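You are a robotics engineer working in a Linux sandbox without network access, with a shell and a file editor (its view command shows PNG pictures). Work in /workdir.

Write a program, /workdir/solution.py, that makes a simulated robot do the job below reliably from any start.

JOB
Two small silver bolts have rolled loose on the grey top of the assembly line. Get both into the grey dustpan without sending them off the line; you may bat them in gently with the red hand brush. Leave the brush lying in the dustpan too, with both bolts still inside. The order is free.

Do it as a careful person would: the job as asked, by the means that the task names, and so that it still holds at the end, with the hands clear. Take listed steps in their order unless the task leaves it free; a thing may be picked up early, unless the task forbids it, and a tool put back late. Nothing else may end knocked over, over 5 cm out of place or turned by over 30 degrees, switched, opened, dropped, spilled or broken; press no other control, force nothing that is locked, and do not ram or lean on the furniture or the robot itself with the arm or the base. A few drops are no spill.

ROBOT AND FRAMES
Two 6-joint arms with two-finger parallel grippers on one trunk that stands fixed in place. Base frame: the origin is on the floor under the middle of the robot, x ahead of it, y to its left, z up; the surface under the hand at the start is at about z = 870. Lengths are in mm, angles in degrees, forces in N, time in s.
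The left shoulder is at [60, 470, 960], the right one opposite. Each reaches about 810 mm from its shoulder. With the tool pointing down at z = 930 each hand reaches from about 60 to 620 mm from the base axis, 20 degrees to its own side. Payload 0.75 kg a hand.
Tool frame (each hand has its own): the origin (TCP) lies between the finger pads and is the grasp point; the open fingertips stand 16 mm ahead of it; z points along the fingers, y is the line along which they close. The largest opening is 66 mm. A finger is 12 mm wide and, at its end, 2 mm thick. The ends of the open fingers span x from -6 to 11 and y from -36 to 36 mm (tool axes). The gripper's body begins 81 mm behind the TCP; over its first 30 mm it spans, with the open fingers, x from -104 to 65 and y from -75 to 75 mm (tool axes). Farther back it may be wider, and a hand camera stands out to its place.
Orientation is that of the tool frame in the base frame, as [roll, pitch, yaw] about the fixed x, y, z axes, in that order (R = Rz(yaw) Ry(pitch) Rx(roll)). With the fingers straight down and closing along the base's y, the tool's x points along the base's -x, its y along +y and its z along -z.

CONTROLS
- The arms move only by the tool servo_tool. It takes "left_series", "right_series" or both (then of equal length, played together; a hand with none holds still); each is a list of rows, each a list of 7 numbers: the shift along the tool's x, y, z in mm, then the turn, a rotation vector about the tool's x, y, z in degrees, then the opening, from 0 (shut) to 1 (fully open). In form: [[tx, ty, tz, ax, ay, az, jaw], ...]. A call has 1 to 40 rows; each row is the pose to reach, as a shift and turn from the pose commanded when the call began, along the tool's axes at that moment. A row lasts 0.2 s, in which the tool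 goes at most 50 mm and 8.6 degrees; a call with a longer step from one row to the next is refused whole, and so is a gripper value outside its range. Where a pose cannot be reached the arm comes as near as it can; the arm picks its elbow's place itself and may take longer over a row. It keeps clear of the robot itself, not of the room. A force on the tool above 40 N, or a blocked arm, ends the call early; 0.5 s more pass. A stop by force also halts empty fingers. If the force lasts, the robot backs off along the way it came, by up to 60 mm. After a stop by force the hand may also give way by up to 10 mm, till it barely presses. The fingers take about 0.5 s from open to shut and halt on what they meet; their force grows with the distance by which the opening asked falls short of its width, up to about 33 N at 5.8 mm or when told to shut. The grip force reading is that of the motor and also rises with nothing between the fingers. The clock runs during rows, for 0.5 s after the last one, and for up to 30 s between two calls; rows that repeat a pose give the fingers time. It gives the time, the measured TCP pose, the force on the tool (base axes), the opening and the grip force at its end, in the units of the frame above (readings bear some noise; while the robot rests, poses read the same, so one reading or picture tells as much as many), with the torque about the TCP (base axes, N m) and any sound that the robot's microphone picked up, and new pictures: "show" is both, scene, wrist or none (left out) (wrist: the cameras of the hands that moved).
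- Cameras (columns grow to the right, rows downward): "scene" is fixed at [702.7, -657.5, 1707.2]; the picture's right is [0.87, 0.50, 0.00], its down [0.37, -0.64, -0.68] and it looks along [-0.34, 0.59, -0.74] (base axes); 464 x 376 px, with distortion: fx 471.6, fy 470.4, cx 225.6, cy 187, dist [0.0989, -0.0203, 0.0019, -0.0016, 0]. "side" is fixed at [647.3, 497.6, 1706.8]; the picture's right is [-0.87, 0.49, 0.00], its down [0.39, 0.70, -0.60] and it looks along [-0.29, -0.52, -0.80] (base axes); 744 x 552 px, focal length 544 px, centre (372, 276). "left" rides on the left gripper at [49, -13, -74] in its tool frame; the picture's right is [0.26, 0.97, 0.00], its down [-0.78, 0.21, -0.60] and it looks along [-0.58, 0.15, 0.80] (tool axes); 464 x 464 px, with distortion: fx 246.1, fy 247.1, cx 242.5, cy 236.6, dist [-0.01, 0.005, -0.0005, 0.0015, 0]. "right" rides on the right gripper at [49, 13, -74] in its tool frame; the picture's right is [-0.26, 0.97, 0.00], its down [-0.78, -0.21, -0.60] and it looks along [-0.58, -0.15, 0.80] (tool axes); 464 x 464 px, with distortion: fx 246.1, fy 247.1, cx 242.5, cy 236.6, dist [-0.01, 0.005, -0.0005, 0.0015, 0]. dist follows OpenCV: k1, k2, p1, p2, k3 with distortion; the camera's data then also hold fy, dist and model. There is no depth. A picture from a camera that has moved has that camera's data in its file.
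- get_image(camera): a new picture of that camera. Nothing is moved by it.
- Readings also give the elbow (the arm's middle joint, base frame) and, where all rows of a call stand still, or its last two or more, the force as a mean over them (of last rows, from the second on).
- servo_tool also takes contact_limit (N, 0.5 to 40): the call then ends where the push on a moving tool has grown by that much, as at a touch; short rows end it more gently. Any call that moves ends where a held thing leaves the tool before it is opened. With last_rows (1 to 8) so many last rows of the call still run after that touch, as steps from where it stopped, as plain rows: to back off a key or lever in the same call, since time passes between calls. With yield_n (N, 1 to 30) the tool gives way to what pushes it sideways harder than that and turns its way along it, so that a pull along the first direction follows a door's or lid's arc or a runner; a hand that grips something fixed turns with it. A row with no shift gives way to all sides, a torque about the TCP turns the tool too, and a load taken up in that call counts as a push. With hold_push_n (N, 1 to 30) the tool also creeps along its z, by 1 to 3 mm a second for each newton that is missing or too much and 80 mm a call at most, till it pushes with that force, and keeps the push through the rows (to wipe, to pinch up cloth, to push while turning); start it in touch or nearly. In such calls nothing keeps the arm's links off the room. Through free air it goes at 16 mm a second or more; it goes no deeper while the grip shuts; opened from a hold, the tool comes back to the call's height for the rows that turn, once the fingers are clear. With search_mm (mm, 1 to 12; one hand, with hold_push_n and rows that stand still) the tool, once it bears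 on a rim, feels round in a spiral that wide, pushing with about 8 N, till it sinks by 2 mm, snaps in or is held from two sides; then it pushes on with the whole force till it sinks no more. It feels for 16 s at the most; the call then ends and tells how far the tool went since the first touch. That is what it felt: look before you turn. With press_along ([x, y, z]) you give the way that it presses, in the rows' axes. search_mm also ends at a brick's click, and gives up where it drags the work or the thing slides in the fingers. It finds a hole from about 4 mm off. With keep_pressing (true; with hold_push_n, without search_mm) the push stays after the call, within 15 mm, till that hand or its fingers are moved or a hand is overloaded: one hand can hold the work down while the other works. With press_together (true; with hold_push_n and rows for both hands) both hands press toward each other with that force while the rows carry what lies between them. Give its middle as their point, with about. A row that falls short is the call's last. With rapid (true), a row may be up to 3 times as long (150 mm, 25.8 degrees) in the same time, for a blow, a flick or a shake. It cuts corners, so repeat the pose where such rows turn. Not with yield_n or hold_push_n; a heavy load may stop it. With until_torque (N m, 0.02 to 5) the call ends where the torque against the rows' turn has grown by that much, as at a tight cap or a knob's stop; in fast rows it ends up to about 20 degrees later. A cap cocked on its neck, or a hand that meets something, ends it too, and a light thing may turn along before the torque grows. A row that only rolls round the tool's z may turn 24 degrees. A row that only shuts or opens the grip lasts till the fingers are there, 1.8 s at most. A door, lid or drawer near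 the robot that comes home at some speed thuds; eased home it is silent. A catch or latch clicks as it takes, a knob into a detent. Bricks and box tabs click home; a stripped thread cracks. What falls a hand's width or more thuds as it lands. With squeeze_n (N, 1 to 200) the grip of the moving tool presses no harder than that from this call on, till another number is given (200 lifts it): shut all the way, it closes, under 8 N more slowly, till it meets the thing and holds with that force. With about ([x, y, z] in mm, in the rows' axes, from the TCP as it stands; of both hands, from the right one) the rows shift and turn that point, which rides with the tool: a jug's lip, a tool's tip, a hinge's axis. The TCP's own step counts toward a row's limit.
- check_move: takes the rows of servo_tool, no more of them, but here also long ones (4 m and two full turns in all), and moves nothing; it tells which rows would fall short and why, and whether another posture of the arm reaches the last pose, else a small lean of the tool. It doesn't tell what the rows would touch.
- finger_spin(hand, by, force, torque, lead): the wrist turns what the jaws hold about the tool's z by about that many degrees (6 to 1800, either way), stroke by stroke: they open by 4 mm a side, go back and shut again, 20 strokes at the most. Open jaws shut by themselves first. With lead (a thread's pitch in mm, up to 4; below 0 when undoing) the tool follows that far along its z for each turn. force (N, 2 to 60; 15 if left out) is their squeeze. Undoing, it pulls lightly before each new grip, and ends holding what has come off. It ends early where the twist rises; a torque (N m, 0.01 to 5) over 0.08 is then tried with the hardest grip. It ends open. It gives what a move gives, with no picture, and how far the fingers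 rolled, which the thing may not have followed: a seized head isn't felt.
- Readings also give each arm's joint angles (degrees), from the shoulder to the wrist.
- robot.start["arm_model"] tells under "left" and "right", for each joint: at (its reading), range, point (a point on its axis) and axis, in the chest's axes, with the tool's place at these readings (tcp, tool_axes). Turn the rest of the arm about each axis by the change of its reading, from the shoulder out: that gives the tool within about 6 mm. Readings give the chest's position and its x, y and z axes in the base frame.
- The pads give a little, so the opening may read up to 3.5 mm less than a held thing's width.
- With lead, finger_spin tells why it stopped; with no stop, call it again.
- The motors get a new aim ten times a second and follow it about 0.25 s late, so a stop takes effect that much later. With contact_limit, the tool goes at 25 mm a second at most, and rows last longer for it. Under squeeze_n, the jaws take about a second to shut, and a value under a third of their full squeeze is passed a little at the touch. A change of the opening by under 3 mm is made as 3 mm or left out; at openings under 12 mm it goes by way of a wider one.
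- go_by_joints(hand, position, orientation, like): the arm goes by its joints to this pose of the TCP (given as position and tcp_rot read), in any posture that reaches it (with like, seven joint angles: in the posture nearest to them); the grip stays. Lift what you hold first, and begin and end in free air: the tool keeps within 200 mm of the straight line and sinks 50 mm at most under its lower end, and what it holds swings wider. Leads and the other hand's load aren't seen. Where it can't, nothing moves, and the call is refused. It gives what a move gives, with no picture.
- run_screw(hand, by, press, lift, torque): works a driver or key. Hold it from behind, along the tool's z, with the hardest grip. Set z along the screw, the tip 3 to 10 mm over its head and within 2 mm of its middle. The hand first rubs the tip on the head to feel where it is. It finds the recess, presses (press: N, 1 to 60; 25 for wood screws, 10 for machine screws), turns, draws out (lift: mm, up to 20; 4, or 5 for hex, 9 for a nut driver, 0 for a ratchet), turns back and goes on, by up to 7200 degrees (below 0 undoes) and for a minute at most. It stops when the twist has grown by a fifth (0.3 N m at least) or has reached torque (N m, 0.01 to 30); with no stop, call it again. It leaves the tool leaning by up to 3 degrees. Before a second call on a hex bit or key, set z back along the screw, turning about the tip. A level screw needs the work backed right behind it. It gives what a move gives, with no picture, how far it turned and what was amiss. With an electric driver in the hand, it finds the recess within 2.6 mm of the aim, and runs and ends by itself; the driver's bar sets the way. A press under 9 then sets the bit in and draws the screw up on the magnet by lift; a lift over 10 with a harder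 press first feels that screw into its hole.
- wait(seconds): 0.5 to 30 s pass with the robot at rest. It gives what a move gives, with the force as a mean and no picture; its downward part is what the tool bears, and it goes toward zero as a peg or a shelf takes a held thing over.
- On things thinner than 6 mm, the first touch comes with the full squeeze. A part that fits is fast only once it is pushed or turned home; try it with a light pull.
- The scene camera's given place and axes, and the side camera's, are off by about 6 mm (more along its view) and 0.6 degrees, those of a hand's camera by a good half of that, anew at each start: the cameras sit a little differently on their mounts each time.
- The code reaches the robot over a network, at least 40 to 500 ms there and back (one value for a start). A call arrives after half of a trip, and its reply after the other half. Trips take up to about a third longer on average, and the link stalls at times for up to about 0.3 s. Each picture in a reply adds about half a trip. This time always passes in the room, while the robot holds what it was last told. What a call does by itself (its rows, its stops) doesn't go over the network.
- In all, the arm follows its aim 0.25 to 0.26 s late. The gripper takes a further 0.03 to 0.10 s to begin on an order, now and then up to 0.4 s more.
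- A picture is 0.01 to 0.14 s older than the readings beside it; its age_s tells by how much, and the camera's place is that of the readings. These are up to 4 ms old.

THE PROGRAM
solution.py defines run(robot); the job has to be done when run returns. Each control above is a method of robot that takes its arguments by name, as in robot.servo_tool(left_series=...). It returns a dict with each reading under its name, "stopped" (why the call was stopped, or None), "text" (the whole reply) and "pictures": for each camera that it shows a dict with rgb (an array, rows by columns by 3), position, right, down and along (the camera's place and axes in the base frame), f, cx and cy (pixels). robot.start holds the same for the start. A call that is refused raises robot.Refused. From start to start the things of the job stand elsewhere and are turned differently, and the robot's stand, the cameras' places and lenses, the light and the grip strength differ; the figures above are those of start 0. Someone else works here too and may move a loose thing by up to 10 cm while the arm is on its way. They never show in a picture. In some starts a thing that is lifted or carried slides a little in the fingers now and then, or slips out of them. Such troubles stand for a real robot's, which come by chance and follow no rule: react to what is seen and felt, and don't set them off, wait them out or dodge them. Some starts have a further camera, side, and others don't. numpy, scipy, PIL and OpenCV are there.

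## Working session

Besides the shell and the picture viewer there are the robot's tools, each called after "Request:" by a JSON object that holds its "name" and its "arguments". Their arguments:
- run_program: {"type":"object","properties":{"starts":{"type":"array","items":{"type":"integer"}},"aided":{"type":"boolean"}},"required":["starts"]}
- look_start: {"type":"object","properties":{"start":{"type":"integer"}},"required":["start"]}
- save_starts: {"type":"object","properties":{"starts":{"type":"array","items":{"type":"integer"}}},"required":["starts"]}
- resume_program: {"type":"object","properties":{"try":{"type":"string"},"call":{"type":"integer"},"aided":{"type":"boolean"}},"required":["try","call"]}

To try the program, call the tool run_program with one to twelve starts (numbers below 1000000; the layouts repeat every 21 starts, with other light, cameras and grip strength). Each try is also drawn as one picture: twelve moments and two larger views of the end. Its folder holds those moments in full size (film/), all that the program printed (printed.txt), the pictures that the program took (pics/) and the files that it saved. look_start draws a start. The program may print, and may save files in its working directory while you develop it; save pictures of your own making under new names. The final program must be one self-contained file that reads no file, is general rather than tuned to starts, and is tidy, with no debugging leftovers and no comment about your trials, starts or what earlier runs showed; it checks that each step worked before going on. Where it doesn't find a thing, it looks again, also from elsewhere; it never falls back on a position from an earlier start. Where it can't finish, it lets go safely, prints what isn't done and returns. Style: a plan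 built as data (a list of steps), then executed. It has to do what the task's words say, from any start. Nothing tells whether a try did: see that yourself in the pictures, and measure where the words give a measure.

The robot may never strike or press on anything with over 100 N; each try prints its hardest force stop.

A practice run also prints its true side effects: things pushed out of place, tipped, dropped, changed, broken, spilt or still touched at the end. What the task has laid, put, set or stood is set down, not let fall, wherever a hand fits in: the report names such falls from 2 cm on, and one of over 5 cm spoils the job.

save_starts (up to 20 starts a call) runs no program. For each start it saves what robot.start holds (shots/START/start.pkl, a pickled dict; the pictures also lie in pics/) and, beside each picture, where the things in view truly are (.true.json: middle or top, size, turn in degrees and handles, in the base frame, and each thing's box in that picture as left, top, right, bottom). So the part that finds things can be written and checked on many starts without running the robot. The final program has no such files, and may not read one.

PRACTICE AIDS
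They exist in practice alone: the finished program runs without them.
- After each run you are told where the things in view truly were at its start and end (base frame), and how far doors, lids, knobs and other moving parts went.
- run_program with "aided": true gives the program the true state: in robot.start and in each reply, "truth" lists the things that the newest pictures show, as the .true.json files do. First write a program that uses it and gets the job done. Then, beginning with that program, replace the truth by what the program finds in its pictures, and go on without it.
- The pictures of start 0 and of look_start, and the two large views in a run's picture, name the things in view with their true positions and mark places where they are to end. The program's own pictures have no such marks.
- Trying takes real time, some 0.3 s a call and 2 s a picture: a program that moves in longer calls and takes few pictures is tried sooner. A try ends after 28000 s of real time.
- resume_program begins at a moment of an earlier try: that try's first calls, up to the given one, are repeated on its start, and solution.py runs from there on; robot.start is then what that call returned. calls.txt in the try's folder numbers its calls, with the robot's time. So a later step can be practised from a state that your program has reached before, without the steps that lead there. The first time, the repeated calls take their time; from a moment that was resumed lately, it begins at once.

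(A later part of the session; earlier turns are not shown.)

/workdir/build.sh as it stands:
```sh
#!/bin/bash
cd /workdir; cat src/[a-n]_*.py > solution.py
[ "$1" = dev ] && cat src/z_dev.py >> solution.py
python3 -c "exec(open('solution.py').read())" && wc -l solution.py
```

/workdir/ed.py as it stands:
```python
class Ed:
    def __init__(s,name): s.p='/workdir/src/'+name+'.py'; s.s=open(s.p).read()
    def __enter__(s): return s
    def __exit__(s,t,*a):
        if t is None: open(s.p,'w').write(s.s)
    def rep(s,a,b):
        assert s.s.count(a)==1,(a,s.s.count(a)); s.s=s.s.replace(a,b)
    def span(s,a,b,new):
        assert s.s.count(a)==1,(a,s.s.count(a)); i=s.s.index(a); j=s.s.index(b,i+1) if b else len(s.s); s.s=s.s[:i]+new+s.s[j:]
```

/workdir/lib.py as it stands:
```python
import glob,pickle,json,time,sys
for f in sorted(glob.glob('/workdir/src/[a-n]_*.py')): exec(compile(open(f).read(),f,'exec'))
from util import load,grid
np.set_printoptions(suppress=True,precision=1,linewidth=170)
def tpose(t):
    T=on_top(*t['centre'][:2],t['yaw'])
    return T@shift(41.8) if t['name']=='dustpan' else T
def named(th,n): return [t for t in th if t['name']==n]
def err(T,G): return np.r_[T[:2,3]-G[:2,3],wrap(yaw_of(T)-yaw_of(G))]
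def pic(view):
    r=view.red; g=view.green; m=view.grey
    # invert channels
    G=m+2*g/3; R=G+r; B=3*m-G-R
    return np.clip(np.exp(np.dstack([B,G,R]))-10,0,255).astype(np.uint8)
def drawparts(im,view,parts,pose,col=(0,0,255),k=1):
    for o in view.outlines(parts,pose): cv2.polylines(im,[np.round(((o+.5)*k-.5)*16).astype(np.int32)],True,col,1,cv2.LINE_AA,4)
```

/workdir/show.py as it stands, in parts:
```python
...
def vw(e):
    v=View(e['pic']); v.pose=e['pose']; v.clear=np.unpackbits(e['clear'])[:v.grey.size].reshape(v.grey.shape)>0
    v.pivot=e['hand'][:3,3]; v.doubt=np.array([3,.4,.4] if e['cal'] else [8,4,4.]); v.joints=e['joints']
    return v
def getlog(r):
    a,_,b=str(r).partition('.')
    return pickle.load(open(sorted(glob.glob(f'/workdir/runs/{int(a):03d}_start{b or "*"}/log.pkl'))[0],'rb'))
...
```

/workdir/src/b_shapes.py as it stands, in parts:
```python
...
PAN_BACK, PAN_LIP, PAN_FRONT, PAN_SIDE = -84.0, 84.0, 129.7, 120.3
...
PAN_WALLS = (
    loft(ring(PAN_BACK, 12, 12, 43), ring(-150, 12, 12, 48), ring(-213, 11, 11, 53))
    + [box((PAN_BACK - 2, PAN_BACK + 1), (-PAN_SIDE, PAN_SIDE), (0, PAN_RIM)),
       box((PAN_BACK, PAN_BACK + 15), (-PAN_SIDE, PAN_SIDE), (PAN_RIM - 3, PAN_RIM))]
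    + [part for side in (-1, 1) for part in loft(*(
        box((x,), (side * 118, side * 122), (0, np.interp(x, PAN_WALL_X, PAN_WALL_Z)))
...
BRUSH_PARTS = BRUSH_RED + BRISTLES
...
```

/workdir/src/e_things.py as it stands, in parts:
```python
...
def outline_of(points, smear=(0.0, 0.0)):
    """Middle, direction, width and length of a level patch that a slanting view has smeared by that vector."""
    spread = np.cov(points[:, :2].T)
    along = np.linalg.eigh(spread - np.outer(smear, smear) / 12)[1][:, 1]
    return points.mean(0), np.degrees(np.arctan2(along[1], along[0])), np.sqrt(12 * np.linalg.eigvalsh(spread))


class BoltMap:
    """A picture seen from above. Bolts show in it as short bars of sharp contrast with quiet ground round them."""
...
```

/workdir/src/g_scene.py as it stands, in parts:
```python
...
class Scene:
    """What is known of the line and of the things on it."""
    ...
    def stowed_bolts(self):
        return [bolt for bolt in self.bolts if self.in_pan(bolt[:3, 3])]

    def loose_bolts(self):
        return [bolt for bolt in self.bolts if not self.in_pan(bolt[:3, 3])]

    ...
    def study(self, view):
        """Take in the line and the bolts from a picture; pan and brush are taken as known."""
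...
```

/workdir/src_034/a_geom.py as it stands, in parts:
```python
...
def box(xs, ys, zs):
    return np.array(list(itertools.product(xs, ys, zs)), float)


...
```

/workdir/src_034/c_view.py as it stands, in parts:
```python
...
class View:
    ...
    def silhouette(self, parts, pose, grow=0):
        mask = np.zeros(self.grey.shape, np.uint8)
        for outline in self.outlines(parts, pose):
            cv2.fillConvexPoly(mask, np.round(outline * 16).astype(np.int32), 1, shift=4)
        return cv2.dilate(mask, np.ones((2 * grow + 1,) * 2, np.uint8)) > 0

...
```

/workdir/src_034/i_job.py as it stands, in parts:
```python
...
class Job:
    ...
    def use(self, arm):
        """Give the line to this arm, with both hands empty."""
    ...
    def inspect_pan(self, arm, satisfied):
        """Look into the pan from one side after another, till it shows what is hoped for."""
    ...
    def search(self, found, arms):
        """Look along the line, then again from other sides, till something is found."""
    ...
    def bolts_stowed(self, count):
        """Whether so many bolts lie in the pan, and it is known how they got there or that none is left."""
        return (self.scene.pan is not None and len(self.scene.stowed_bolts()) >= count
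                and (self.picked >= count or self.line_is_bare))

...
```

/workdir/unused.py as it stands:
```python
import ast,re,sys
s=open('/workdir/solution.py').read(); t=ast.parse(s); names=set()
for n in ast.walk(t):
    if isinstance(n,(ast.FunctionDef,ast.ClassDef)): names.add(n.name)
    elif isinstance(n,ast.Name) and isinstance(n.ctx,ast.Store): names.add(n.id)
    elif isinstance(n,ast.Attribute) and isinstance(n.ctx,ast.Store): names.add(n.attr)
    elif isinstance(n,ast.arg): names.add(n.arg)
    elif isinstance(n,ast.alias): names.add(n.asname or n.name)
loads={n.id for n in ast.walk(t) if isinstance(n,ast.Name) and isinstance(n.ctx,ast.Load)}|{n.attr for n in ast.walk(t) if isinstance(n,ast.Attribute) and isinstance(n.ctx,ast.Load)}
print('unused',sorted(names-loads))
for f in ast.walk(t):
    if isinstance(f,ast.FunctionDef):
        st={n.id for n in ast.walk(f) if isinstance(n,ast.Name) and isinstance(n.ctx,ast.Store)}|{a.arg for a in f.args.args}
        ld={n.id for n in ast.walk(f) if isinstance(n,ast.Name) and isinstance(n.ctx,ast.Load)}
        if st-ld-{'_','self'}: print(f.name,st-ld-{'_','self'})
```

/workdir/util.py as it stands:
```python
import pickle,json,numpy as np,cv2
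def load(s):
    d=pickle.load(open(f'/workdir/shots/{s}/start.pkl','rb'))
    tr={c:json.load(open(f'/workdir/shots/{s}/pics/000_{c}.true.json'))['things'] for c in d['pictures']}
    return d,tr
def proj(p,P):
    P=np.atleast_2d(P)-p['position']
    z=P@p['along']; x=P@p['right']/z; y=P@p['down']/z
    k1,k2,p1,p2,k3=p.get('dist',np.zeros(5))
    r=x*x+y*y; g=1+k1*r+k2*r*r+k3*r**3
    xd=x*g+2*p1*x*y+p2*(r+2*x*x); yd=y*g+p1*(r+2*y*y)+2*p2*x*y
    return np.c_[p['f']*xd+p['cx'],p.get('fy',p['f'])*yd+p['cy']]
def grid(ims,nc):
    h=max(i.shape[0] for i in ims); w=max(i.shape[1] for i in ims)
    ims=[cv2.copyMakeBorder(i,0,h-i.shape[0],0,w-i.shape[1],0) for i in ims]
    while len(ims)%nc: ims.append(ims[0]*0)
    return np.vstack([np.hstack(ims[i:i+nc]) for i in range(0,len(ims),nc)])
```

```bash
cd /workdir; cat src/f_arm.py; cat src/z_dev.py
```

```text
# ---------------------------------------------------------------- the arms

UPPER_ARM, FOREARM, HAND, CRANK = 305.85, 300.0, 200.0, 11.23
JOINTS_LOW = np.array([-120, -60, 29, -100, 12, -168])
JOINTS_HIGH = np.array([120, 68, 160, 100, 122, 168])
EASY_ELBOW = 52.0       # with the elbow straighter than this, friction reads as a large force
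LEAST_GRIP = 3.5        # fingers that read less than this are empty

Grasp = namedtuple("Grasp", "pose opening")
# A load's shape, its pose in the tool, how and where it was taken, and how far it may have drooped unseen.
Load = namedtuple("Load", "parts held grasp origin droop", defaults=[0.0])


def elbow_play(elbow, shoulder_turn=0.0):
    """How far an elbow at this angle has to turn to stay pressed against its friction while the shoulder turns."""
    return 0.25 / np.sin(np.radians(elbow - CRANK)) * (1 + abs(shoulder_turn) / 4.5)


class Arm:
    """An arm with its measured offsets. It moves evenly in its joints, ahead of their friction."""

    def __init__(self, robot, side):
        self.robot, self.side, self.reading = robot, side, robot.start
        self.sign = 1 if side == "right" else -1
        self.mirror = np.array([self.sign, 1, 1, self.sign, 1, self.sign])
        self.shoulder = np.add(robot.start["arm_model"][side]["point"][1], robot.start["chest position"])
        self.base = np.eye(4)               # brings this arm's findings into line with the other's
        self.offsets = np.zeros(6)          # true minus read joint angles
        self.camera_error = np.eye(4)       # of the camera, in the tool's frame
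        self.mount = np.zeros(3)            # where the camera sees the fingers
        self.calibrated = False
        self.lags = np.array([[0.15, 2.65, 0.75, 0.25, 0.3, 0.25],          # of falling joint angles
                              [-0.15, 0.4, -0.05, -0.25, -0.1, -0.25]])     # of rising ones
        self.easy_elbow = EASY_ELBOW
        self.command = self.joints
        self.opening = OPEN
        self.load = None
        self.shunned = []                   # poses at which something went wrong

    @property
    def joints(self):
        return np.delete(self.reading[self.side + "_joint angles"], 2) * self.mirror

    @property
    def width(self):
        return self.reading[self.side + "_grip_width"]

    @property
    def pose(self):
        return self.pose_at(self.joints)

    def holds(self, parts):
        return self.load is not None and self.load.parts is parts

    def lags_at(self, joints):
        """How far each joint trails its command, falling and rising; the weight on it adds to what was learnt."""
        stretch = np.linalg.norm((carry(self.forward(joints), (0, 0, -HAND)) - self.shoulder)[:2]) - 495
        lags = self.lags.copy()
        lags[:, 1] += stretch * np.array([0.0051, 0.0021])
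        lags[:, 1:3] += 0.33 * self.holds(BRUSH_PARTS)
        return lags

    def forward(self, joints):
        waist, shoulder, elbow, twist, wrist, roll = joints
        return (shift(*self.shoulder) @ turn("z", waist) @ turn("y", shoulder + CRANK) @ shift(z=UPPER_ARM)
                @ turn("y", elbow - CRANK) @ shift(z=FOREARM)
                @ turn("z", twist) @ turn("y", wrist) @ turn("z", roll) @ shift(z=HAND))

    def pose_at(self, joints):
        """Where the fingers truly are at these readings."""
        return self.base @ self.forward(joints + self.offsets) @ self.camera_error @ shift(*self.mount)

    def joints_for(self, poses):
        """The readings at which the fingers truly take the pose, or each of several."""
        poses = invert(self.base) @ poses @ invert(shift(z=HAND) @ self.camera_error @ shift(*self.mount))
        x, y, z = (poses[..., :3, 3] - self.shoulder).T
        cosine = (x * x + y * y + z * z - UPPER_ARM ** 2 - FOREARM ** 2) / (2 * UPPER_ARM * FOREARM)
        waist, bend = np.arctan2(y, x), np.arccos(np.clip(cosine, -1, 1))
        slope = np.arctan2(np.hypot(x, y), z) - np.arctan2(FOREARM * np.sin(bend), UPPER_ARM + FOREARM * np.cos(bend))
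        forearm = Rotation.from_euler("ZY", np.stack([waist, slope + bend], -1))
        rest = forearm.inv().as_matrix() @ poses[..., :3, :3]
        angles = [waist, slope, bend, np.arctan2(rest[..., 1, 2], rest[..., 0, 2]),
                  np.arccos(np.clip(rest[..., 2, 2], -1, 1)), np.arctan2(rest[..., 2, 1], -rest[..., 2, 0])]
        return np.degrees(np.stack(angles, -1)) + (0, -CRANK, CRANK, 0, 0, 0) - self.offsets

    def reaches(self, poses):
        joints = self.joints_for(poses)
        return ((joints > JOINTS_LOW) & (joints < JOINTS_HIGH)).all(-1)

    def spheres(self, joints):
        """Centres and radii of spheres that cover the forearm, the hand and its load."""
        hand = self.pose_at(joints)
        wrist = carry(hand, (0, 0, -HAND))
        elbow = carry(turn("z", joints[0]) @ turn("y", joints[1] + CRANK), (0, 0, UPPER_ARM)) + self.shoulder
        spheres = [(*centre, 55) for centre in np.linspace(elbow, wrist, 6)]
        spheres += [(*carry(hand, centre), radius) for centre, radius in (((-15, 0, -100), 105), ((0, 0, -25), 60))]
        if self.load:
            spheres += [(*carry(hand @ self.load.held, part.mean(0)), 40) for part in self.load.parts]
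        return np.array(spheres)

    def gap(self, joints, other):
        """The room that this arm, at these joint angles, leaves to the other."""
        mine, theirs = self.spheres(joints)[:, None], other.spheres(other.joints)
        return (np.linalg.norm((mine - theirs)[..., :3], axis=2) - (mine + theirs)[..., 3]).min()

    def bearing(self, point):
        return np.degrees(np.arctan2(point[1] - self.shoulder[1], point[0] - self.shoulder[0]))

    def raised(self, pose, height):
        """The pose lifted by that height; it is drawn inward and tilted as far as elbow and wrist demand."""
        frame = shift(*pose[:3, 3]) @ turn("z", self.bearing(pose[:3, 3] - HAND * pose[:3, 2]))
        elbow = self.joints_for(pose)[2]
        elbow = min(elbow + elbow_play(elbow) - elbow_play(elbow, height / 10) - 0.1, EASY_ELBOW)
        shifts = np.array([frame @ shift(-draw, 0, height) for draw in np.arange(0, 200, 0.5)])
        for tilt in range(0, 60, 2):
            poses = shifts @ turn("y", -tilt) @ invert(frame) @ pose
            result = poses[(self.joints_for(poses)[:, 2] > elbow).argmax()]
            if self.joints_for(result)[4] < JOINTS_HIGH[4]:
                break
        return result

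    def backed(self, pose, height):
        """The pose lifted by that height in the plane between the fingers."""
        x, y, z = pose[:3, 1]
        return self.raised(shift(*(-height * z / (1 - z * z) * np.array([x, y]))) @ pose, height)

    def call(self, control, **arguments):
        try:
            self.reading = getattr(self.robot, control)(**arguments)
        except self.robot.Refused as refusal:
            raise Setback(f"the {self.side} arm refused a move: {refusal}")
        trouble = self.reading["stopped"] or "out of reach" in self.reading["text"] and "fell short"
        if trouble:
            self.command = self.joints - self.lags_at(self.joints)[1] * (0, 1, 1, 0, 0, 0)
            raise Setback(f"the {self.side} arm {trouble}")

    def align(self):
        """Command the present place outright, so that the commanded pose is known exactly."""
        command = self.joints - self.lags_at(self.joints).mean(0)
        pose = self.forward(command)
        with contextlib.suppress(Setback):
            self.call("go_by_joints", hand=self.side, position=pose[:3, 3].tolist(),
                      orientation=Rotation.from_matrix(pose[:3, :3]).as_euler("xyz", degrees=True).tolist(),
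                      like=np.insert(command * self.mirror, 2, 0).tolist())
            self.command = command

    def play(self, commands):
        back = invert(self.forward(self.command))
        rows = [change_of(back @ self.forward(joints)).tolist() + [self.opening / OPEN] for joints in commands]
        self.call("servo_tool", **{self.side + "_series": rows})
        self.command = commands[-1]

    def stations(self, goal, slack):
        """The joint angles to pass on the way to the goal, whose distance from the shoulder may be off by the slack.

        Shoulder and elbow of a stretched arm, working against each other, read as the force limit. So there
        each leg of the way turns both alike: all up, or all down.
        """
        start, reach = self.joints, carry(goal, (0, 0, -HAND)) - self.shoulder
        shifts = np.outer(sorted(np.linspace(-slack, slack, 41), key=abs), reach / np.linalg.norm(reach))
        targets = self.joints_for(np.array([shift(*offset) for offset in shifts]) @ goal)
        targets = np.clip(targets, JOINTS_LOW - 2, JOINTS_HIGH + 2)
        way, elbows = targets[0] - start, sorted((start[2], targets[0, 2]))
        if elbows[0] > self.easy_elbow - 1:
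            return [targets[0]]
        least, drop = np.array([0.3, elbow_play(elbows[0], way[1])]), way[1] + way[2] / 2
        together = ((targets - start)[:, 1:3] * np.sign(drop) >= least * min(abs(drop), 1)).all(1)
        if together.any():
            return [targets[together.argmax()]]
        shares = np.array([0.0, 1.0])
        if way[1] * way[2] < 0 and abs(way[2]) > 4:
            low, high = elbows[0] - 20, min(elbows[1], self.easy_elbow) - 20
            bends = 20 + np.geomspace(low, high, int(np.log(high / low) / 0.6) + 2)
            shares = np.sort((bends - start[2]) / way[2])
        stations = [start + shares[0] * way] if shares[0] > 0.01 else []
        for before, after in zip(shares, shares[1:]):
            corner, leg = start + (before + after) / 2 * way, (after - before) * abs(way[1:3])
            lift = leg / 2 + (0.3, elbow_play(corner[2] - leg[1] / 2, leg[0]))
            corner[1:3] -= lift
            corner[4] += lift.sum() * np.cos(np.radians(corner[3]))
            stations += [np.clip(corner, JOINTS_LOW - 3, JOINTS_HIGH + 2), start + after * way]
        return stations + [targets[0]] if shares[-1] < 0.99 else stations

    def glide(self, target, pace, touching):
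        """Go evenly to these joint angles; in free air, learn how far each joint lags."""
        start = self.joints
        way = target - start
        moving, rising = abs(way) > 0.08, (way > 0).astype(int)
        first, last = (joints - self.lags_at(joints)[rising, range(6)] for joints in (start, target))
        if start[2] < self.easy_elbow:
            first[2] += np.clip(way[2], -elbow_play(start[2]), elbow_play(start[2]))
        first, last = np.where(moving, (first, last), self.command)
        relief = []
        if target[2] < self.easy_elbow and not touching:
            slack = moving * (target - self.lags_at(target).mean(0) - last)
            relief = [last + slack * (0, 0.5, 0, 0, 0, 0), last + slack * (0, 0.9, 0.6, 0, 0, 0)]
        poses = [self.forward(start + share * way) for share in np.linspace(0, 1, 7)]
        steps = np.array([change_of(invert(a) @ b) for a, b in zip(poses, poses[1:])]).reshape(-1, 2, 3)
        count = (6 * np.linalg.norm(steps, axis=2).max(0) / (19, 3.8)).max() / pace
        legs = int(count // 32) + 1
        rows = np.arange(1, int(count / legs) + 4)
        for leg in range(legs):
            commands = first + np.outer((leg + (1 - np.cos(np.pi * rows / rows[-1])) / 2) / legs, last - first)
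            commands[0] = (commands[0] + self.command) / 2
            self.play([*commands, commands[-1], *(relief if leg == legs - 1 else [])])
        surprise = np.where(moving, self.joints - target, 0)
        if abs(surprise).max() > 4:
            raise Setback(f"the {self.side} arm did not arrive")
        if not touching:
            self.lags[rising, range(6)] += (0.25, 0.3, 0.15, 0.15, 0.15, 0.15) * surprise

    def move(self, goal, pace=1.0, touching=False):
        """Go to the pose. Force stops of a half stretched arm are put down to friction: one, or a few on the way up."""
        patience = 4
        while True:
            try:
                for station in self.stations(goal, 6.0 if touching else 1.5):
                    upward = station[1] < self.joints[1]
                    self.glide(station, pace, touching)
                return
            except Setback as setback:
                patience -= 1 if upward else 3
                if patience < 0 or "force on the tool" not in str(setback) or self.joints[2] > 75:
                    self.shunned.append(goal)
                    raise
                self.easy_elbow = max(self.easy_elbow, self.joints[2] + 10)
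                self.align()

    def ease(self):
        """Stop pressing, and stay in touch."""
        self.play([self.joints - np.average(self.lags_at(self.joints), axis=0, weights=(1, 4))] * 2)

    def settle(self, goal, tolerance, pace=1.0):
        """Go to the pose, and correct what the friction leaves over in the level."""
        for _ in range(3):
            self.move(goal, pace)
            if apart(self.pose, goal) < tolerance:
                break

    def grip(self, opening):
        self.opening = opening
        self.play([self.command] * 2)

    def look(self):
        view = View(self.robot.get_image(camera=self.side)["pictures"][self.side])
        view.joints, view.camera = self.joints, invert(self.forward(self.joints)) @ view.pose
        return self.place_view(view, self.calibrated)

    def place_view(self, view, calibrated=True):
        """Give a view its true pose, from the readings and the camera's nominal place on the tool."""
        fingers = self.pose_at(view.joints)
        view.pose = fingers @ shift(*-self.mount) @ view.camera
        view.pivot = fingers[:3, 3]
        view.doubt = np.array([3.0, 0.5, 0.5] if calibrated else [8.0, 4.0, 4.0])
        view.clear = ~view.silhouette(finger_parts(self.width) + [PALM], fingers, 5 if calibrated else 18)
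        return view

    def measure_mount(self, views):
        """Find the fingers as the shape that stays dark in all views; the last was taken just now."""
        view, fingers, pose = views[-1], finger_parts(self.width), self.pose
        grey = np.max([other.grey for other in views], 0)
        near = view.silhouette([box((-10, 15), (-45, 45), (-5, 20))], pose, 30)
        levels = [np.median(grey[near & part]) for part in (view.silhouette(fingers, pose), view.clear)]
        evidence = np.clip(4 * (np.log(np.exp(levels).mean()) - grey), -1, 1) * near
        self.mount += climb(lambda x: view.cover([(fingers, evidence)], pose @ shift(*x)), [3, 3, 3])[0]

    def forget_offsets(self):
        self.offsets, self.camera_error = np.zeros(6), np.eye(4)

    def measure_offsets(self, records, pan):
        """Fit the offsets, use them to find the pan's edges anew in each view, and fit them again."""
        pan = self.fit_offsets(records, pan)[0]
        return self.fit_offsets([(view, fit_pan(self.place_view(view), pan)) for view, _ in records], pan)

    def fit_offsets(self, records, pan):
        """Fit the offsets to (view, sighting) records of one pan; give its pose and each record's misfit."""
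        spread = np.r_[1.2, 1, 1, 3.5, 2.5, 3.5, 4, 4, 4, 0.4, 0.4, 0.4]
        scatter = np.array([2, 2, 2, 0.2, 0.2, 0.2])

        def pan_at(x):
            return pan @ shift(x[12], x[13]) @ turn("z", x[14])

        def errors(x):
            terms = [(x[:12] + np.r_[np.zeros(6), self.mount, 0, 0, 0]) / spread, np.arcsinh(x[12:15] / (10, 10, 1.5))]
            for (view, sighting), own in zip(records, x[15:].reshape(-1, 6)):
                view.pose = self.forward(view.joints + x[:6]) @ nudge(x[6:12] + own) @ view.camera
                terms += [own / scatter, edge_errors(view, pan_at(x), *sighting[2:]) / EDGE_DOUBT]
            return np.concatenate(terms)

        x = least_squares(errors, np.zeros(15 + 6 * len(records)), max_nfev=15).x
        self.offsets, self.camera_error = x[:6], nudge(x[6:12])
        return pan_at(x), np.linalg.norm(x[15:].reshape(-1, 6) / scatter, axis=1)


# ---- development wrapper
import pickle, time, traceback, sys
_run = run
_LOG, _TXT, _ST = [], open("dev.txt", "w"), {'where': {}}
np.set_printoptions(suppress=True, precision=1, linewidth=200)
def _p(*a):
    print(f"[{_ST.get('n',0)} {_ST.get('t',0):.0f}]", *a, file=_TXT, flush=True)
def _f(T):
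    return "None" if T is None else f"({T[0,3]:.0f},{T[1,3]:.0f},{T[2,3]-TOP:.0f} y{yaw_of(T):.0f}" + (f" up{T[2,2]:.2f})" if T[2,2] < .995 else ")")
def _truth(things):
    for t in things or []:
        if t['name'] in ('dustpan', 'hand brush', 'terminal bolt'):
            seen = _ST['where'].setdefault(t['name'], [])
            if all(np.linalg.norm(np.subtract(t['centre'], c)) > 6 for c in seen):
                seen.append(t['centre']); _p('TRUTH', t['name'], np.round(t['centre']), round(t['yaw']))
class _Proxy:
    def __init__(s, robot): s._r = robot; s.start = robot.start; s.Refused = robot.Refused; _truth(robot.start.get('truth'))
    def __getattr__(s, name):
        def call(**kw):
            watch = name == 'servo_tool' and _ST.get('watch') and _WATCH and s.start.get('truth') is not None
            if watch: kw['show'] = 'both'
            try: r = getattr(s._r, name)(**kw)
            except s.Refused as e: _p('REFUSED', name, str(e)[:200]); raise
            _ST['n'] = _ST.get('n', 0) + 1; _ST['t'] = r.get('time_s', _ST.get('t', 0))
            if name == 'get_image':
                _ST['pic'] = r['pictures'][kw['camera']]; _ST['truth'] = r.get('truth'); _truth(r.get('truth'))
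            if watch:
                job = _ST['job']; a = job.right; side = 'right'; q = np.delete(r['right_joint angles'], 2); T = a.pose_at(q)
                for t in r['truth']:
                    if t['name'] == 'hand brush':
                        B = on_top(*t['centre'][:2], t['yaw'])
                        _p('WATCH', np.round(t['centre']), t['yaw'], 'tilt', t.get('tilt'), 'hand in brush', carry(invert(B), T[:3, 3]), 'roll', round(np.degrees(np.arcsin(T[2, 1])), 1), 'w', r['right_grip_width'], 'F', r['right_force'])
            if r.get('stopped'): _p('STOP', r['stopped'][:130], 'elbows', r['left_joint angles'][3], r['right_joint angles'][3])
            extra = [l for l in r['text'].split('\n') if not l.startswith(('time_s', 'left_', 'right_', 'left joints allow', 'right joints allow', 'chest', 'stop'))]
            if name != 'get_image' and extra and not r.get('stopped') and name != 'go_by_joints': _p('TEXT', ' | '.join(extra)[:200])
            return r
        return call
def _wrap(owner, name, show):
    old = owner[name] if isinstance(owner, dict) else getattr(owner, name)
    def new(*a, **k):
        r = old(*a, **k)
        try:
            o = show(r, *a, **k)
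            if o: _p(name, o)
        except Exception: _p(name, 'LOGERR', traceback.format_exc())
        return r
    if isinstance(owner, dict): owner[name] = new
    else: setattr(owner, name, new)
def _look(v, arm):
    job = _ST['job']; sc = job.scene; o = job.other(arm)
    _LOG.append(dict(n=_ST['n'], side=arm.side, pic=_ST['pic'], truth=_ST['truth'], pose=v.pose.copy(), clear=np.packbits(v.clear), joints=v.joints, hand=arm.pose, width=arm.width,
                     cal=arm.calibrated, pan=sc.pan, brush=sc.brush, bolts=list(sc.bolts), edges=(sc.near, sc.far), caller=[f.name for f in traceback.extract_stack()[:-2] if f.name not in ('new', 'look_at')][-3:],
                     held=arm.load.held if arm.load else None, other=(o.pose, o.width, o.load.held if o.load else None), camera=v.camera,
                     calib=(arm.base, arm.offsets.copy(), arm.camera_error, arm.mount.copy(), arm.shoulder)))
    return f"#{len(_LOG)-1} {arm.side} {_LOG[-1]['caller'][-1]} lean {np.degrees(np.arccos(-arm.pose[2,2])):.0f}"
def _g(arm, g):
    T = g.pose
    return f"{(T[:3,3]-(0,0,TOP)).round()} lean {np.degrees(np.arccos(-T[2,2])):.0f} roll {np.degrees(np.arcsin(T[2,1])):.0f} open {g.opening:.0f} q {arm.joints_for(T).round()}"
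_wrap(Arm, 'look', _look)
_wrap(Arm, 'move', lambda r, a, goal, pace=1, touching=False: f"{a.side[0]} to {(goal[:3,3]-(0,0,TOP)).round()} err {(a.pose-goal)[:3,3]} rot {np.linalg.norm(change_of(invert(goal)@a.pose)[3:]):.1f} w {a.width} el {a.joints[2]} F {np.linalg.norm(a.reading[a.side+'_force']):.0f}{' T' if touching else ''}")
_wrap(Arm, 'ease', lambda r, a: f"z {a.pose[2,3]-TOP:.1f} F {a.reading[a.side+'_force']}")
_wrap(Arm, 'grip', lambda r, a, o: f"{a.side[0]} {o:.0f} -> {a.width} z {a.pose[2,3]-TOP:.1f} F {np.linalg.norm(a.reading[a.side+'_force']):.0f}")
_wrap(Arm, 'measure_offsets', lambda r, a, rec, pan: f"{a.side} off {a.offsets} cam {change_of(a.camera_error)} mount {a.mount} pan {_f(r[0])} misfit {r[1]} scores {[round(float(s.score),2) for v,s in rec]}")
_wrap(Scene, 'study', lambda r, s, v: f"shown {' '.join(_f(b) for b in s.shown)} known {len(s.stowed_bolts())}+{len(s.loose_bolts())} edges {s.near:.0f} {s.far:.0f} brush {_f(s.brush)}")
_wrap(Job, 'check_hold', lambda r, j, a, v: f"{change_of(a.load.held @ invert(_ST['h0']))} match {brush_match(v, a.pose @ a.load.held):.2f} droop {a.load.droop:.0f} truth tilt {[t['tilt'] for t in _ST['truth'] or [] if 'brush' in t['name']]}")
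_wrap(Job, 'take_brush', lambda r, j, a, g: _ST.update(h0=a.load.held))
_wrap(Arm, 'place_view', lambda r, *a: _ST.update(v=r))
_G = globals()
_GL = []
_glide, _play = Arm.glide, Arm.play
def _play2(a, commands):
    _ST['cmds'] = np.array(commands); _play(a, commands)
def _glide2(a, target, pace, touching):
    start = a.joints; _glide(a, target, pace, touching); c = _ST.get('cmds', [start] * 2)
    _GL.append(dict(side=a.side, lags=a.lags.copy(), start=start, target=target, end=a.joints, command=c[-2], touching=touching, load=a.load and len(a.load.parts), F=a.reading[a.side+'_force'], n=_ST['n']))
Arm.glide, Arm.play = _glide2, _play2
_WATCH = False
_stow = Job.stow_brush
def _stow2(j):
    _ST['watch'] = True
    try: _stow(j)
    finally: _ST['watch'] = False
Job.stow_brush = _stow2
_wrap(_G, 'find_pan', lambda r, v, e=None: r and f"{r.score:.2f} n{len(r.points)} {_f(r.pose)}" + ('' if e is None else f" d {apart(r.pose, e):.1f}") or 'NONE')
_wrap(_G, 'plan_bolt_grasp', lambda r, s, a, b: f"{_f(b)} cost {r[0]:.0f} " + (_g(a, r[1]) if r[1] else ''))
_wrap(_G, 'plan_bolt_release', lambda r, s, a, *x: f"cost {r[0]:.0f} " + (_g(a, r[1]) + f" in pan {carry(invert(s.pan) @ r[1].pose, BOLT_GRIP)}" if r[1] else ''))
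_wrap(_G, 'plan_carry', lambda r, s, a, *x: f"cost {r[0]:.0f} " + (_g(a, r[1]) + f" u {carry(invert(s.brush), r[1].pose[:3,3])[0]:.0f} place {_f(r[2])} in pan {_f(shift(z=TOP) @ invert(s.pan) @ r[2])}" if r[1] else ''))
_wrap(Job, 'let_go', lambda r, j, a, g: _g(a, g))
_wrap(Job, '__init__', lambda r, j, robot: _ST.update(job=j))
_wrap(Setback, '__init__', lambda r, e, m: 'SETBACK ' + m[:110])
def run(robot):
    t = time.process_time()
    try: _run(_Proxy(robot))
    except Exception: traceback.print_exc(file=sys.stdout); _p(traceback.format_exc())
    pickle.dump(_LOG, open('log.pkl', 'wb')); pickle.dump(_GL, open('glides.pkl', 'wb'))
    print(f"pics {len(_LOG)} cpu {time.process_time()-t:.0f}")
```

```bash
cd /workdir; ls runs | tail -12; cat show.py; grep -n "study\|SETBACK\|TRUTH" runs/036_start413/dev.txt | cut -c1-170 | head -70
```

```text
035_start416
035_start417
035_start418
035_start419
036_start413
036_start415
036_start418
036_start421
036_start422
036_start424
036_start427
036_start431
# usage: show.py run idx idx ...   (draws beliefs on the looks of a run)
from lib import *
def vw(e):
    v=View(e['pic']); v.pose=e['pose']; v.clear=np.unpackbits(e['clear'])[:v.grey.size].reshape(v.grey.shape)>0
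    v.pivot=e['hand'][:3,3]; v.doubt=np.array([3,.4,.4] if e['cal'] else [8,4,4.]); v.joints=e['joints']
    return v
def getlog(r):
    a,_,b=str(r).partition('.')
    return pickle.load(open(sorted(glob.glob(f'/workdir/runs/{int(a):03d}_start{b or "*"}/log.pkl'))[0],'rb'))
if __name__=='__main__':
    raw='raw' in sys.argv; ims=[]
    for i in [a for a in sys.argv[1:] if a!='raw']:
        if '.' in i: L=getlog(i); continue
        e=L[int(i)]; v=vw(e); im=e['pic']['rgb'][...,::-1].copy()
        if not raw:
            if e['pan'] is not None:
                for p in v.project(carry(e['pan'],PAN_EDGE_POINTS))[0]: cv2.circle(im,tuple(int(round(x)) for x in np.clip(p,-999,999)),1,(0,255,255),-1)
            if e['brush'] is not None: drawparts(im,v,BRUSH_RED,e['brush'],(255,255,0))
            if e['held'] is not None and e['width']>15: drawparts(im,v,BRUSH_RED,e['hand']@e['held'],(0,255,0))
            for b in e['bolts']: drawparts(im,v,BOLT_PARTS,b,(255,0,255))
        cv2.putText(im,f"{i} {e['side'][0]} {e['caller'][-1]}",(4,16),0,.5,(0,255,0),1); ims.append(im)
    nc=min(len(ims),4 if len(ims)>6 else 3); g=grid(ims,nc)
    if g.shape[1]>1600: g=cv2.resize(g,None,fx=1600/g.shape[1],fy=1600/g.shape[1],interpolation=cv2.INTER_AREA)
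    cv2.imwrite('/workdir/v/a.png',g)
1:[0 0] TRUTH terminal bolt [481. 231. 875.] -133
2:[0 0] TRUTH dustpan [516.  -4. 902.] -12
3:[0 0] TRUTH terminal bolt [602. 231. 875.] -22
4:[0 0] TRUTH hand brush [ 329. -274.  909.] -30
28:[20 59] study shown (481,235,0 y-172) known 0+1 edges 369 732 brush None
29:[20 59] study shown (600,232,0 y147) known 0+2 edges 369 732 brush None
30:[20 59] study shown (484,244,0 y-135) (601,235,0 y161) known 0+2 edges 345 732 brush None
31:[20 59] study shown (484,239,0 y-137) (600,234,0 y147) known 0+2 edges 345 732 brush None
34:[22 70] study shown  known 0+2 edges 240 732 brush (325,-269,0 y-31)
37:[24 73] study shown  known 0+2 edges 237 735 brush (326,-272,0 y-31)
55:[34 109] study shown  known 0+2 edges 237 735 brush (326,-272,0 y-31)
56:[34 109] study shown  known 0+2 edges 237 732 brush (326,-272,0 y-31)
57:[34 109] study shown  known 0+2 edges 237 732 brush (326,-272,0 y-31)
58:[34 109] study shown  known 0+2 edges 237 732 brush (326,-272,0 y-31)
63:[36 119] study shown (603,233,0 y154) known 0+2 edges 237 732 brush (326,-272,0 y-31)
67:[39 125] study shown (603,233,0 y153) known 0+2 edges 237 732 brush (326,-272,0 y-31)
81:[54 160] __init__ SETBACK the held thing left the tool
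86:[63 178] TRUTH terminal bolt [563.  95. 879.] -16
88:[63 178] study shown (484,235,0 y50) known 0+1 edges 237 732 brush (326,-272,0 y-31)
93:[69 189] study shown (483,238,0 y51) known 0+1 edges 237 732 brush (326,-272,0 y-31)
97:[71 196] study shown (484,235,0 y46) known 0+1 edges 237 732 brush (326,-272,0 y-31)
110:[84 226] TRUTH terminal bolt [539.  69. 931.] 172
122:[96 252] TRUTH terminal bolt [546.  62. 879.] 172
125:[96 252] study shown (549,65,0 y-10) known 1+0 edges 237 732 brush (326,-272,0 y-31)
128:[98 257] study shown (549,65,0 y-10) known 1+0 edges 237 732 brush (326,-272,0 y-31)
131:[100 261] study shown  known 1+0 edges 237 732 brush (326,-272,0 y-31)
134:[102 266] study shown  known 1+0 edges 240 732 brush (326,-272,0 y-31)
138:[105 276] study shown  known 1+0 edges 240 732 brush (326,-272,0 y-31)
141:[107 280] study shown (588,-514,0 y124) known 1+1 edges 240 732 brush (326,-272,0 y-31)
145:[109 286] study shown (588,-514,0 y124) known 1+1 edges 240 732 brush (326,-272,0 y-31)
150:[112 297] study shown (588,-514,0 y124) known 1+1 edges 240 732 brush (326,-272,0 y-31)
159:[120 315] __init__ SETBACK the fingers missed the bolt
166:[130 337] study shown  known 1+0 edges 240 732 brush (326,-272,0 y-31)
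170:[133 349] study shown (549,65,0 y-10) known 1+0 edges 240 732 brush (326,-272,0 y-31)
173:[135 353] study shown  known 1+0 edges 240 732 brush (326,-272,0 y-31)
176:[137 358] study shown  known 1+0 edges 240 732 brush (326,-272,0 y-31)
180:[140 368] study shown  known 1+0 edges 240 732 brush (326,-272,0 y-31)
183:[142 372] study shown  known 1+0 edges 240 732 brush (326,-272,0 y-31)
186:[144 377] study shown  known 1+0 edges 240 732 brush (320,-268,0 y-31)
190:[147 386] study shown (552,62,0 y-168) known 1+0 edges 240 732 brush (320,-268,0 y-31)
193:[149 390] study shown (552,62,0 y-168) known 1+0 edges 240 732 brush (320,-268,0 y-31)
196:[151 395] study shown  known 1+0 edges 240 732 brush (320,-268,0 y-31)
200:[154 407] study shown  known 1+0 edges 240 732 brush (320,-268,0 y-31)
203:[156 412] study shown  known 1+0 edges 240 732 brush (320,-268,0 y-31)
206:[160 421] study shown  known 1+0 edges 237 732 brush (321,-265,0 y-30)
210:[163 435] study shown  known 1+0 edges 237 732 brush (321,-265,0 y-30)
213:[167 443] study shown  known 1+0 edges 237 732 brush (321,-265,0 y-30)
216:[171 453] study shown  known 1+0 edges 237 732 brush (321,-265,0 y-30)
220:[174 464] study shown  known 1+0 edges 237 732 brush (321,-265,0 y-30)
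223:[176 468] study shown  known 1+0 edges 237 732 brush (321,-265,0 y-30)
226:[178 474] study shown  known 1+0 edges 237 732 brush (321,-265,0 y-30)
230:[181 488] study shown  known 1+0 edges 237 732 brush (321,-265,0 y-30)
233:[183 492] study shown  known 1+0 edges 237 732 brush (321,-265,0 y-30)
236:[185 497] study shown  known 1+0 edges 240 732 brush (321,-265,0 y-30)
240:[188 510] study shown (552,62,0 y-168) known 1+0 edges 240 732 brush (321,-265,0 y-30)
243:[190 514] study shown  known 1+0 edges 240 735 brush (321,-265,0 y-30)
246:[192 519] study shown  known 1+0 edges 240 735 brush (321,-265,0 y-30)
247:[192 519] __init__ SETBACK no loose bolt was found
253:[199 534] study shown (552,62,0 y-168) known 1+0 edges 240 735 brush (321,-265,0 y-30)
256:[201 538] study shown  known 1+0 edges 240 735 brush (321,-265,0 y-30)
259:[203 544] study shown  known 1+0 edges 240 735 brush (321,-265,0 y-30)
263:[206 554] study shown  known 1+0 edges 240 735 brush (321,-265,0 y-30)
266:[208 558] study shown  known 1+0 edges 240 732 brush (321,-265,0 y-30)
269:[210 563] study shown  known 1+0 edges 237 732 brush (321,-268,0 y-31)
273:[213 572] study shown (555,63,0 y151) known 1+0 edges 237 732 brush (321,-268,0 y-31)
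276:[215 576] study shown  known 1+0 edges 237 732 brush (321,-268,0 y-31)
279:[217 581] study shown  known 1+0 edges 240 732 brush (321,-268,0 y-31)
283:[220 593] study shown  known 1+0 edges 237 732 brush (321,-268,0 y-31)
286:[222 598] study shown  known 1+0 edges 237 732 brush (321,-268,0 y-31)
289:[224 603] study shown  known 1+0 edges 237 732 brush (322,-264,0 y-30)
```

```bash
cd /workdir; grep -n "look #" runs/036_start413/dev.txt | cut -c1-90 | sed -n 13,30p; python3 show.py 36.413 15 19 20 21 25 26
```

```text
53:[34 109] look #12 right watch_pan lean 32
62:[36 119] look #13 left take_bolt lean 10
66:[39 125] look #14 left take_bolt lean 8
87:[63 178] look #15 left recover lean 14
92:[69 189] look #16 left take_bolt lean 10
96:[71 196] look #17 left take_bolt lean 0
111:[84 226] look #18 right watch_pan lean 32
123:[96 252] look #19 left inspect_pan lean 26
127:[98 257] look #20 left search lean 2
130:[100 261] look #21 left search lean 18
133:[102 266] look #22 left search lean 2
137:[105 276] look #23 right search lean 2
140:[107 280] look #24 right search lean 18
144:[109 286] look #25 right take_bolt lean 10
149:[112 297] look #26 right take_bolt lean 35
165:[130 337] look #27 right recover lean 6
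169:[133 349] look #28 left search lean 2
172:[135 353] look #29 left search lean 18
```

View /workdir/v/a.png

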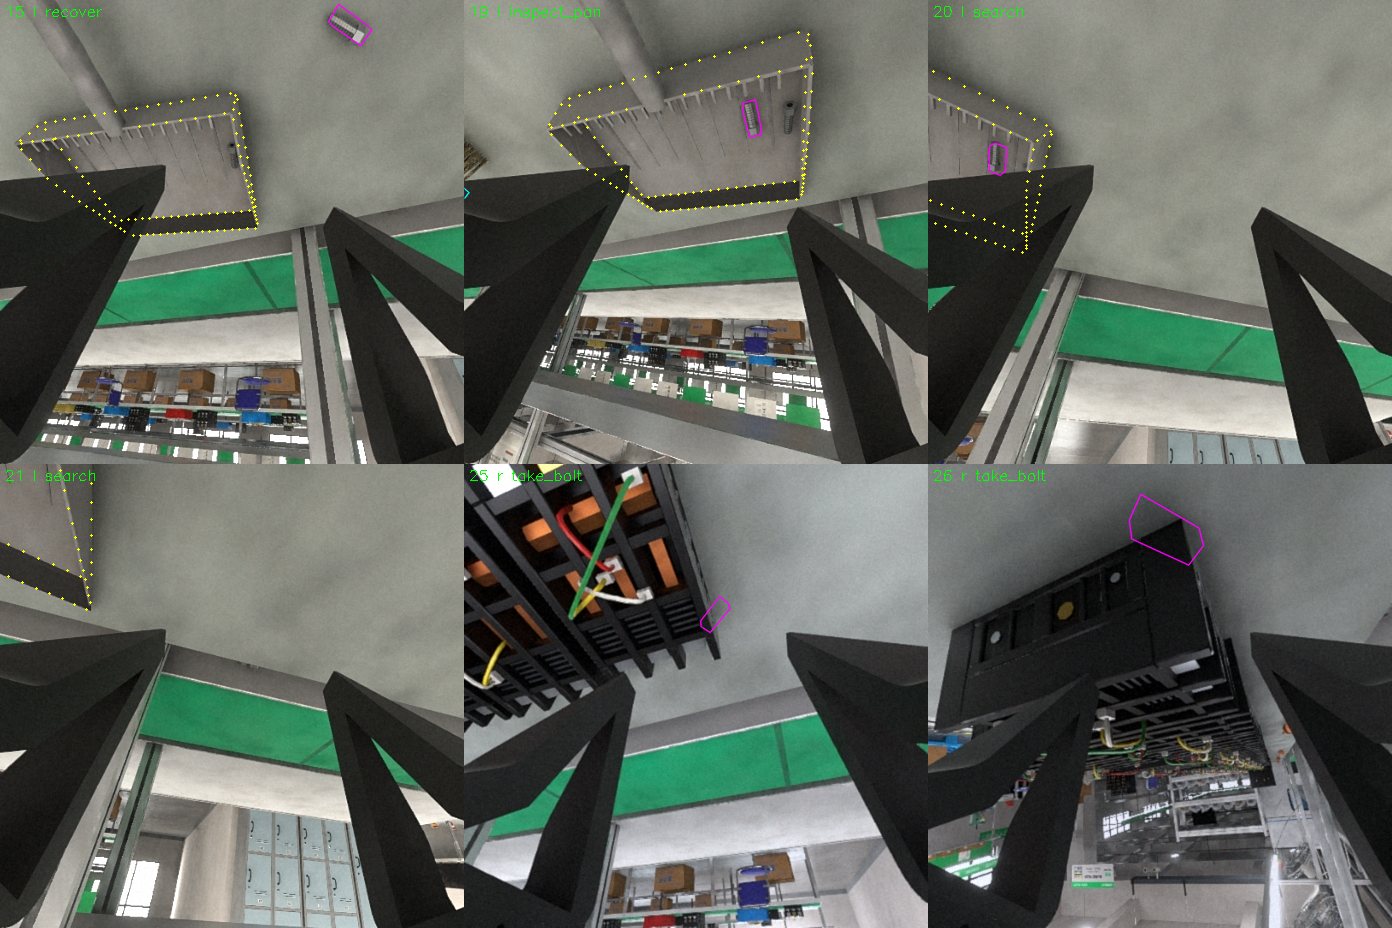

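```bash
cd /workdir; cat lib.py | head -30; cat > t80.py <<'EOF'
from show import *
L=getlog(sys.argv[1]); ims=[]
for i in sys.argv[2:]:
    e=L[int(i)]; v=vw(e)
    lip_lines = [box((x,), (-PAN_SIDE, PAN_SIDE), (0, 5)) for x in (PAN_LIP, PAN_FRONT)]
    hidden = v.silhouette(PAN_WALLS + lip_lines, e['pan'], 4)
    if e['brush'] is not None: hidden |= v.silhouette(BRUSH_PARTS, e['brush'], 5)
    bm=BoltMap(v,hidden,lambda p:(p[...,0]>e['edges'][0])&(p[...,0]<e['edges'][1]))
    labels = ndimage.label(ndimage.binary_closing(bm.sharp, iterations=2))[0]
    for index, window in enumerate(ndimage.find_objects(labels), 1):
        window = tuple(slice(max(part.start - 12, 0), part.stop + 12) for part in window)
        patch = ndimage.binary_fill_holes(labels[window] == index)
        area=patch.sum()*bm.STEP**2
        if area<150: continue
        ray = bm.GRID[window][patch].mean(0) - bm.eye
        smear = (13 + 0.02 * np.linalg.norm(ray)) * ray[:2] / ray[2]
        middle, yaw, (width, length) = outline_of(bm.GRID[window][patch], smear)
        distance, shows = ndimage.distance_transform_edt(~patch), bm.shows[window]
        border, ground = (distance > 0) & (distance < 2.1), (distance > 2) & (distance < 12) & shows
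        g=bm.grey[window][ground]
        print(i, middle[:2].round(), 'area %.0f w %.0f l %.0f border %.2f p90 %.3f gsharp %.2f dark %.2f spread %.2f'%(area,width,length,shows[border].mean(),np.percentile(bm.slope[window][patch], 90),bm.sharp[window][ground].mean(),np.median(g)-np.median(bm.grey[bm.shows]), np.subtract(*np.percentile(g,(90,10)))))
    im=np.clip((bm.grey-bm.grey[bm.shows].min())*80,0,255).astype(np.uint8); im=np.dstack([im]*3); im[~bm.shows]//=3; im[bm.sharp]=(0,0,255)
    c=np.argwhere(bm.shows).mean(0).astype(int); ims.append(cv2.resize(np.pad(im,((200,200),(200,200),(0,0)))[c[0]:c[0]+400,c[1]:c[1]+400][::-1,::-1],(600,600)))
cv2.imwrite('v/a.png',grid(ims,min(3,len(ims))))
EOF
./build.sh; python3 t80.py 36.413 15 19 24 25
```

```text
import glob,pickle,json,time,sys
for f in sorted(glob.glob('/workdir/src/[a-n]_*.py')): exec(compile(open(f).read(),f,'exec'))
from util import load,grid
np.set_printoptions(suppress=True,precision=1,linewidth=170)
def tpose(t):
    T=on_top(*t['centre'][:2],t['yaw'])
    return T@shift(41.8) if t['name']=='dustpan' else T
def named(th,n): return [t for t in th if t['name']==n]
def err(T,G): return np.r_[T[:2,3]-G[:2,3],wrap(yaw_of(T)-yaw_of(G))]
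def pic(view):
    r=view.red; g=view.green; m=view.grey
    # invert channels
    G=m+2*g/3; R=G+r; B=3*m-G-R
    return np.clip(np.exp(np.dstack([B,G,R]))-10,0,255).astype(np.uint8)
def drawparts(im,view,parts,pose,col=(0,0,255),k=1):
    for o in view.outlines(parts,pose): cv2.polylines(im,[np.round(((o+.5)*k-.5)*16).astype(np.int32)],True,col,1,cv2.LINE_AA,4)
1733 solution.py
15 [484. 235.] area 868 w 22 l 39 border 0.89 p90 0.157 gsharp 0.00 dark -0.01 spread 0.10
15 [720. -12.] area 2288 w 7 l 369 border 0.88 p90 0.065 gsharp 0.00 dark 0.06 spread 0.34
15 [726. 294.] area 612 w 5 l 118 border 0.49 p90 0.073 gsharp 0.00 dark -0.03 spread 0.09
19 [529. -92.] area 178 w 4 l 53 border 0.89 p90 0.041 gsharp 0.00 dark 0.01 spread 0.16
19 [558.  77.] area 1512 w 34 l 58 border 0.64 p90 0.092 gsharp 0.01 dark -0.11 spread 0.14
19 [716. -77.] area 1703 w 6 l 273 border 0.96 p90 0.052 gsharp 0.00 dark 0.05 spread 0.34
19 [721. 152.] area 1046 w 9 l 122 border 0.83 p90 0.086 gsharp 0.00 dark -0.05 spread 0.16
24 [ 588. -514.] area 544 w 14 l 45 border 0.71 p90 0.322 gsharp 0.00 dark -0.14 spread 0.21
24 [ 715. -595.] area 1325 w 10 l 219 border 0.90 p90 0.059 gsharp 0.00 dark -0.07 spread 0.33
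24 [ 722. -280.] area 1224 w 6 l 209 border 0.86 p90 0.069 gsharp 0.00 dark -0.04 spread 0.11
24 [727. -61.] area 313 w 3 l 99 border 0.48 p90 0.074 gsharp 0.00 dark -0.03 spread 0.05
25 [ 539. -624.] area 38626 w 173 l 226 border 0.65 p90 0.284 gsharp 0.00 dark 0.01 spread 0.32
25 [ 724. -629.] area 346 w 4 l 96 border 0.96 p90 0.066 gsharp 0.01 dark 0.14 spread 0.09
```

```bash
cd /workdir; cat > e80.py <<'EOF'
from ed import Ed
with Ed('e_things') as e:
    e.rep('''            if not 350 < patch.sum() * self.STEP ** 2 < 1600:
                continue
''','''            area = patch.sum() * self.STEP ** 2
            if area > 8000:     # some large thing
                self.unexplained[window] &= ~patch
            if not 350 < area < 1600:
                continue
''')
with Ed('i_job') as e:
    e.rep('''        if not arm:
            self.search(lambda: scene.loose_bolts() or self.bolts_stowed(count), self.arms)
''','''        if not arm:
            if self.picked > len(scene.stowed_bolts()) and len(scene.bolts) < 2:    # one may have fallen into the pan
                self.use(self.left)
                self.inspect_pan(self.left, lambda: len(scene.bolts) >= 2)
            self.search(lambda: scene.loose_bolts() or self.bolts_stowed(count), self.arms)
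''')
EOF
python3 e80.py; cat > t81.py <<'EOF'
from show import *
L=getlog(sys.argv[1])
for i in sys.argv[2:]:
    e=L[int(i)]; v=vw(e); s=Scene(); s.pan=e['pan']; s.brush=e['brush']; s.bolts=list(e['bolts']); s.near,s.far=e['edges']
    s.map_top=lambda *a:None
    s.study(v); print(i,[b[:2,3].round() for b in s.bolts],[b[:2,3].round() for b in s.shown])
EOF
python3 t81.py 36.413 25 26; python3 unused.py; awk 'length>120{print FILENAME": "FNR}' src/[a-i]_*.py
```

```text
25 [array([549.,  65.])] []
26 [array([ 588., -514.]), array([549.,  65.])] [array([ 588., -514.])]
unused ['_', '__init__', 'run']
```

```bash
cd /workdir; ./build.sh; cp -r src src_037; grep -n "truth\|open(\|pickle" solution.py; cat ends.py summ.py
```

```text
1739 solution.py
import sys,glob,cv2,numpy as np
from util import grid
ims=[]
for r in sys.argv[1:]:
    a,_,b=r.partition('.')
    for d in sorted(glob.glob(f'/workdir/runs/{int(a):03d}_start{b or "*"}'),key=lambda d:int(d.split('start')[1])):
        f=sorted(glob.glob(d+'/film/*'))
        im=cv2.imread(d+'/film.png')[600:,72:568].copy()
        cv2.putText(im,d.split('/')[-1],(4,16),0,.6,(0,255,0),2); ims.append(im)
g=grid(ims,3 if len(ims)<7 else 4)
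if g.shape[1]>1600: g=cv2.resize(g,None,fx=1600/g.shape[1],fy=1600/g.shape[1],interpolation=cv2.INTER_AREA)
cv2.imwrite('/workdir/v/a.png',g)
import sys,glob,re
for r in sys.argv[1:]:
    for d in sorted(glob.glob(f'/workdir/runs/{int(r):03d}_start*'),key=lambda d:int(d.split('start')[1])):
        s=int(d.split('start')[1]); L=open(d+'/dev.txt').read().split('\n')
        pc=[re.search(r'cost (\S+).*?(u -?\d+)?( place|$)',l) for l in L if 'plan_carry' in l]
        ch=[re.sub(r'\s+',' ',l.split('check_hold')[1]) for l in L if 'check_hold' in l]
        sb=[l.split('SETBACK')[1][:45] for l in L if 'SETBACK' in l and 'stopped in row' not in l]
        mv=[l.split('TRUTH')[1] for l in L if 'TRUTH dustpan' in l][1:]
        mis=[re.search(r'misfit (\[.*?\])',l).group(1) for l in L if 'measure_offsets' in l]
        bg=[re.search(r'-> (\S+)',l).group(1) for l in L if re.search(r'grip . 0 ->',l)]
        print(s,f'L{s%21}','brush',[(m.group(1),m.group(2)) for m in pc][-1:],ch[-1:],'grips',bg,'cal',len(mis),sb,mv)
```

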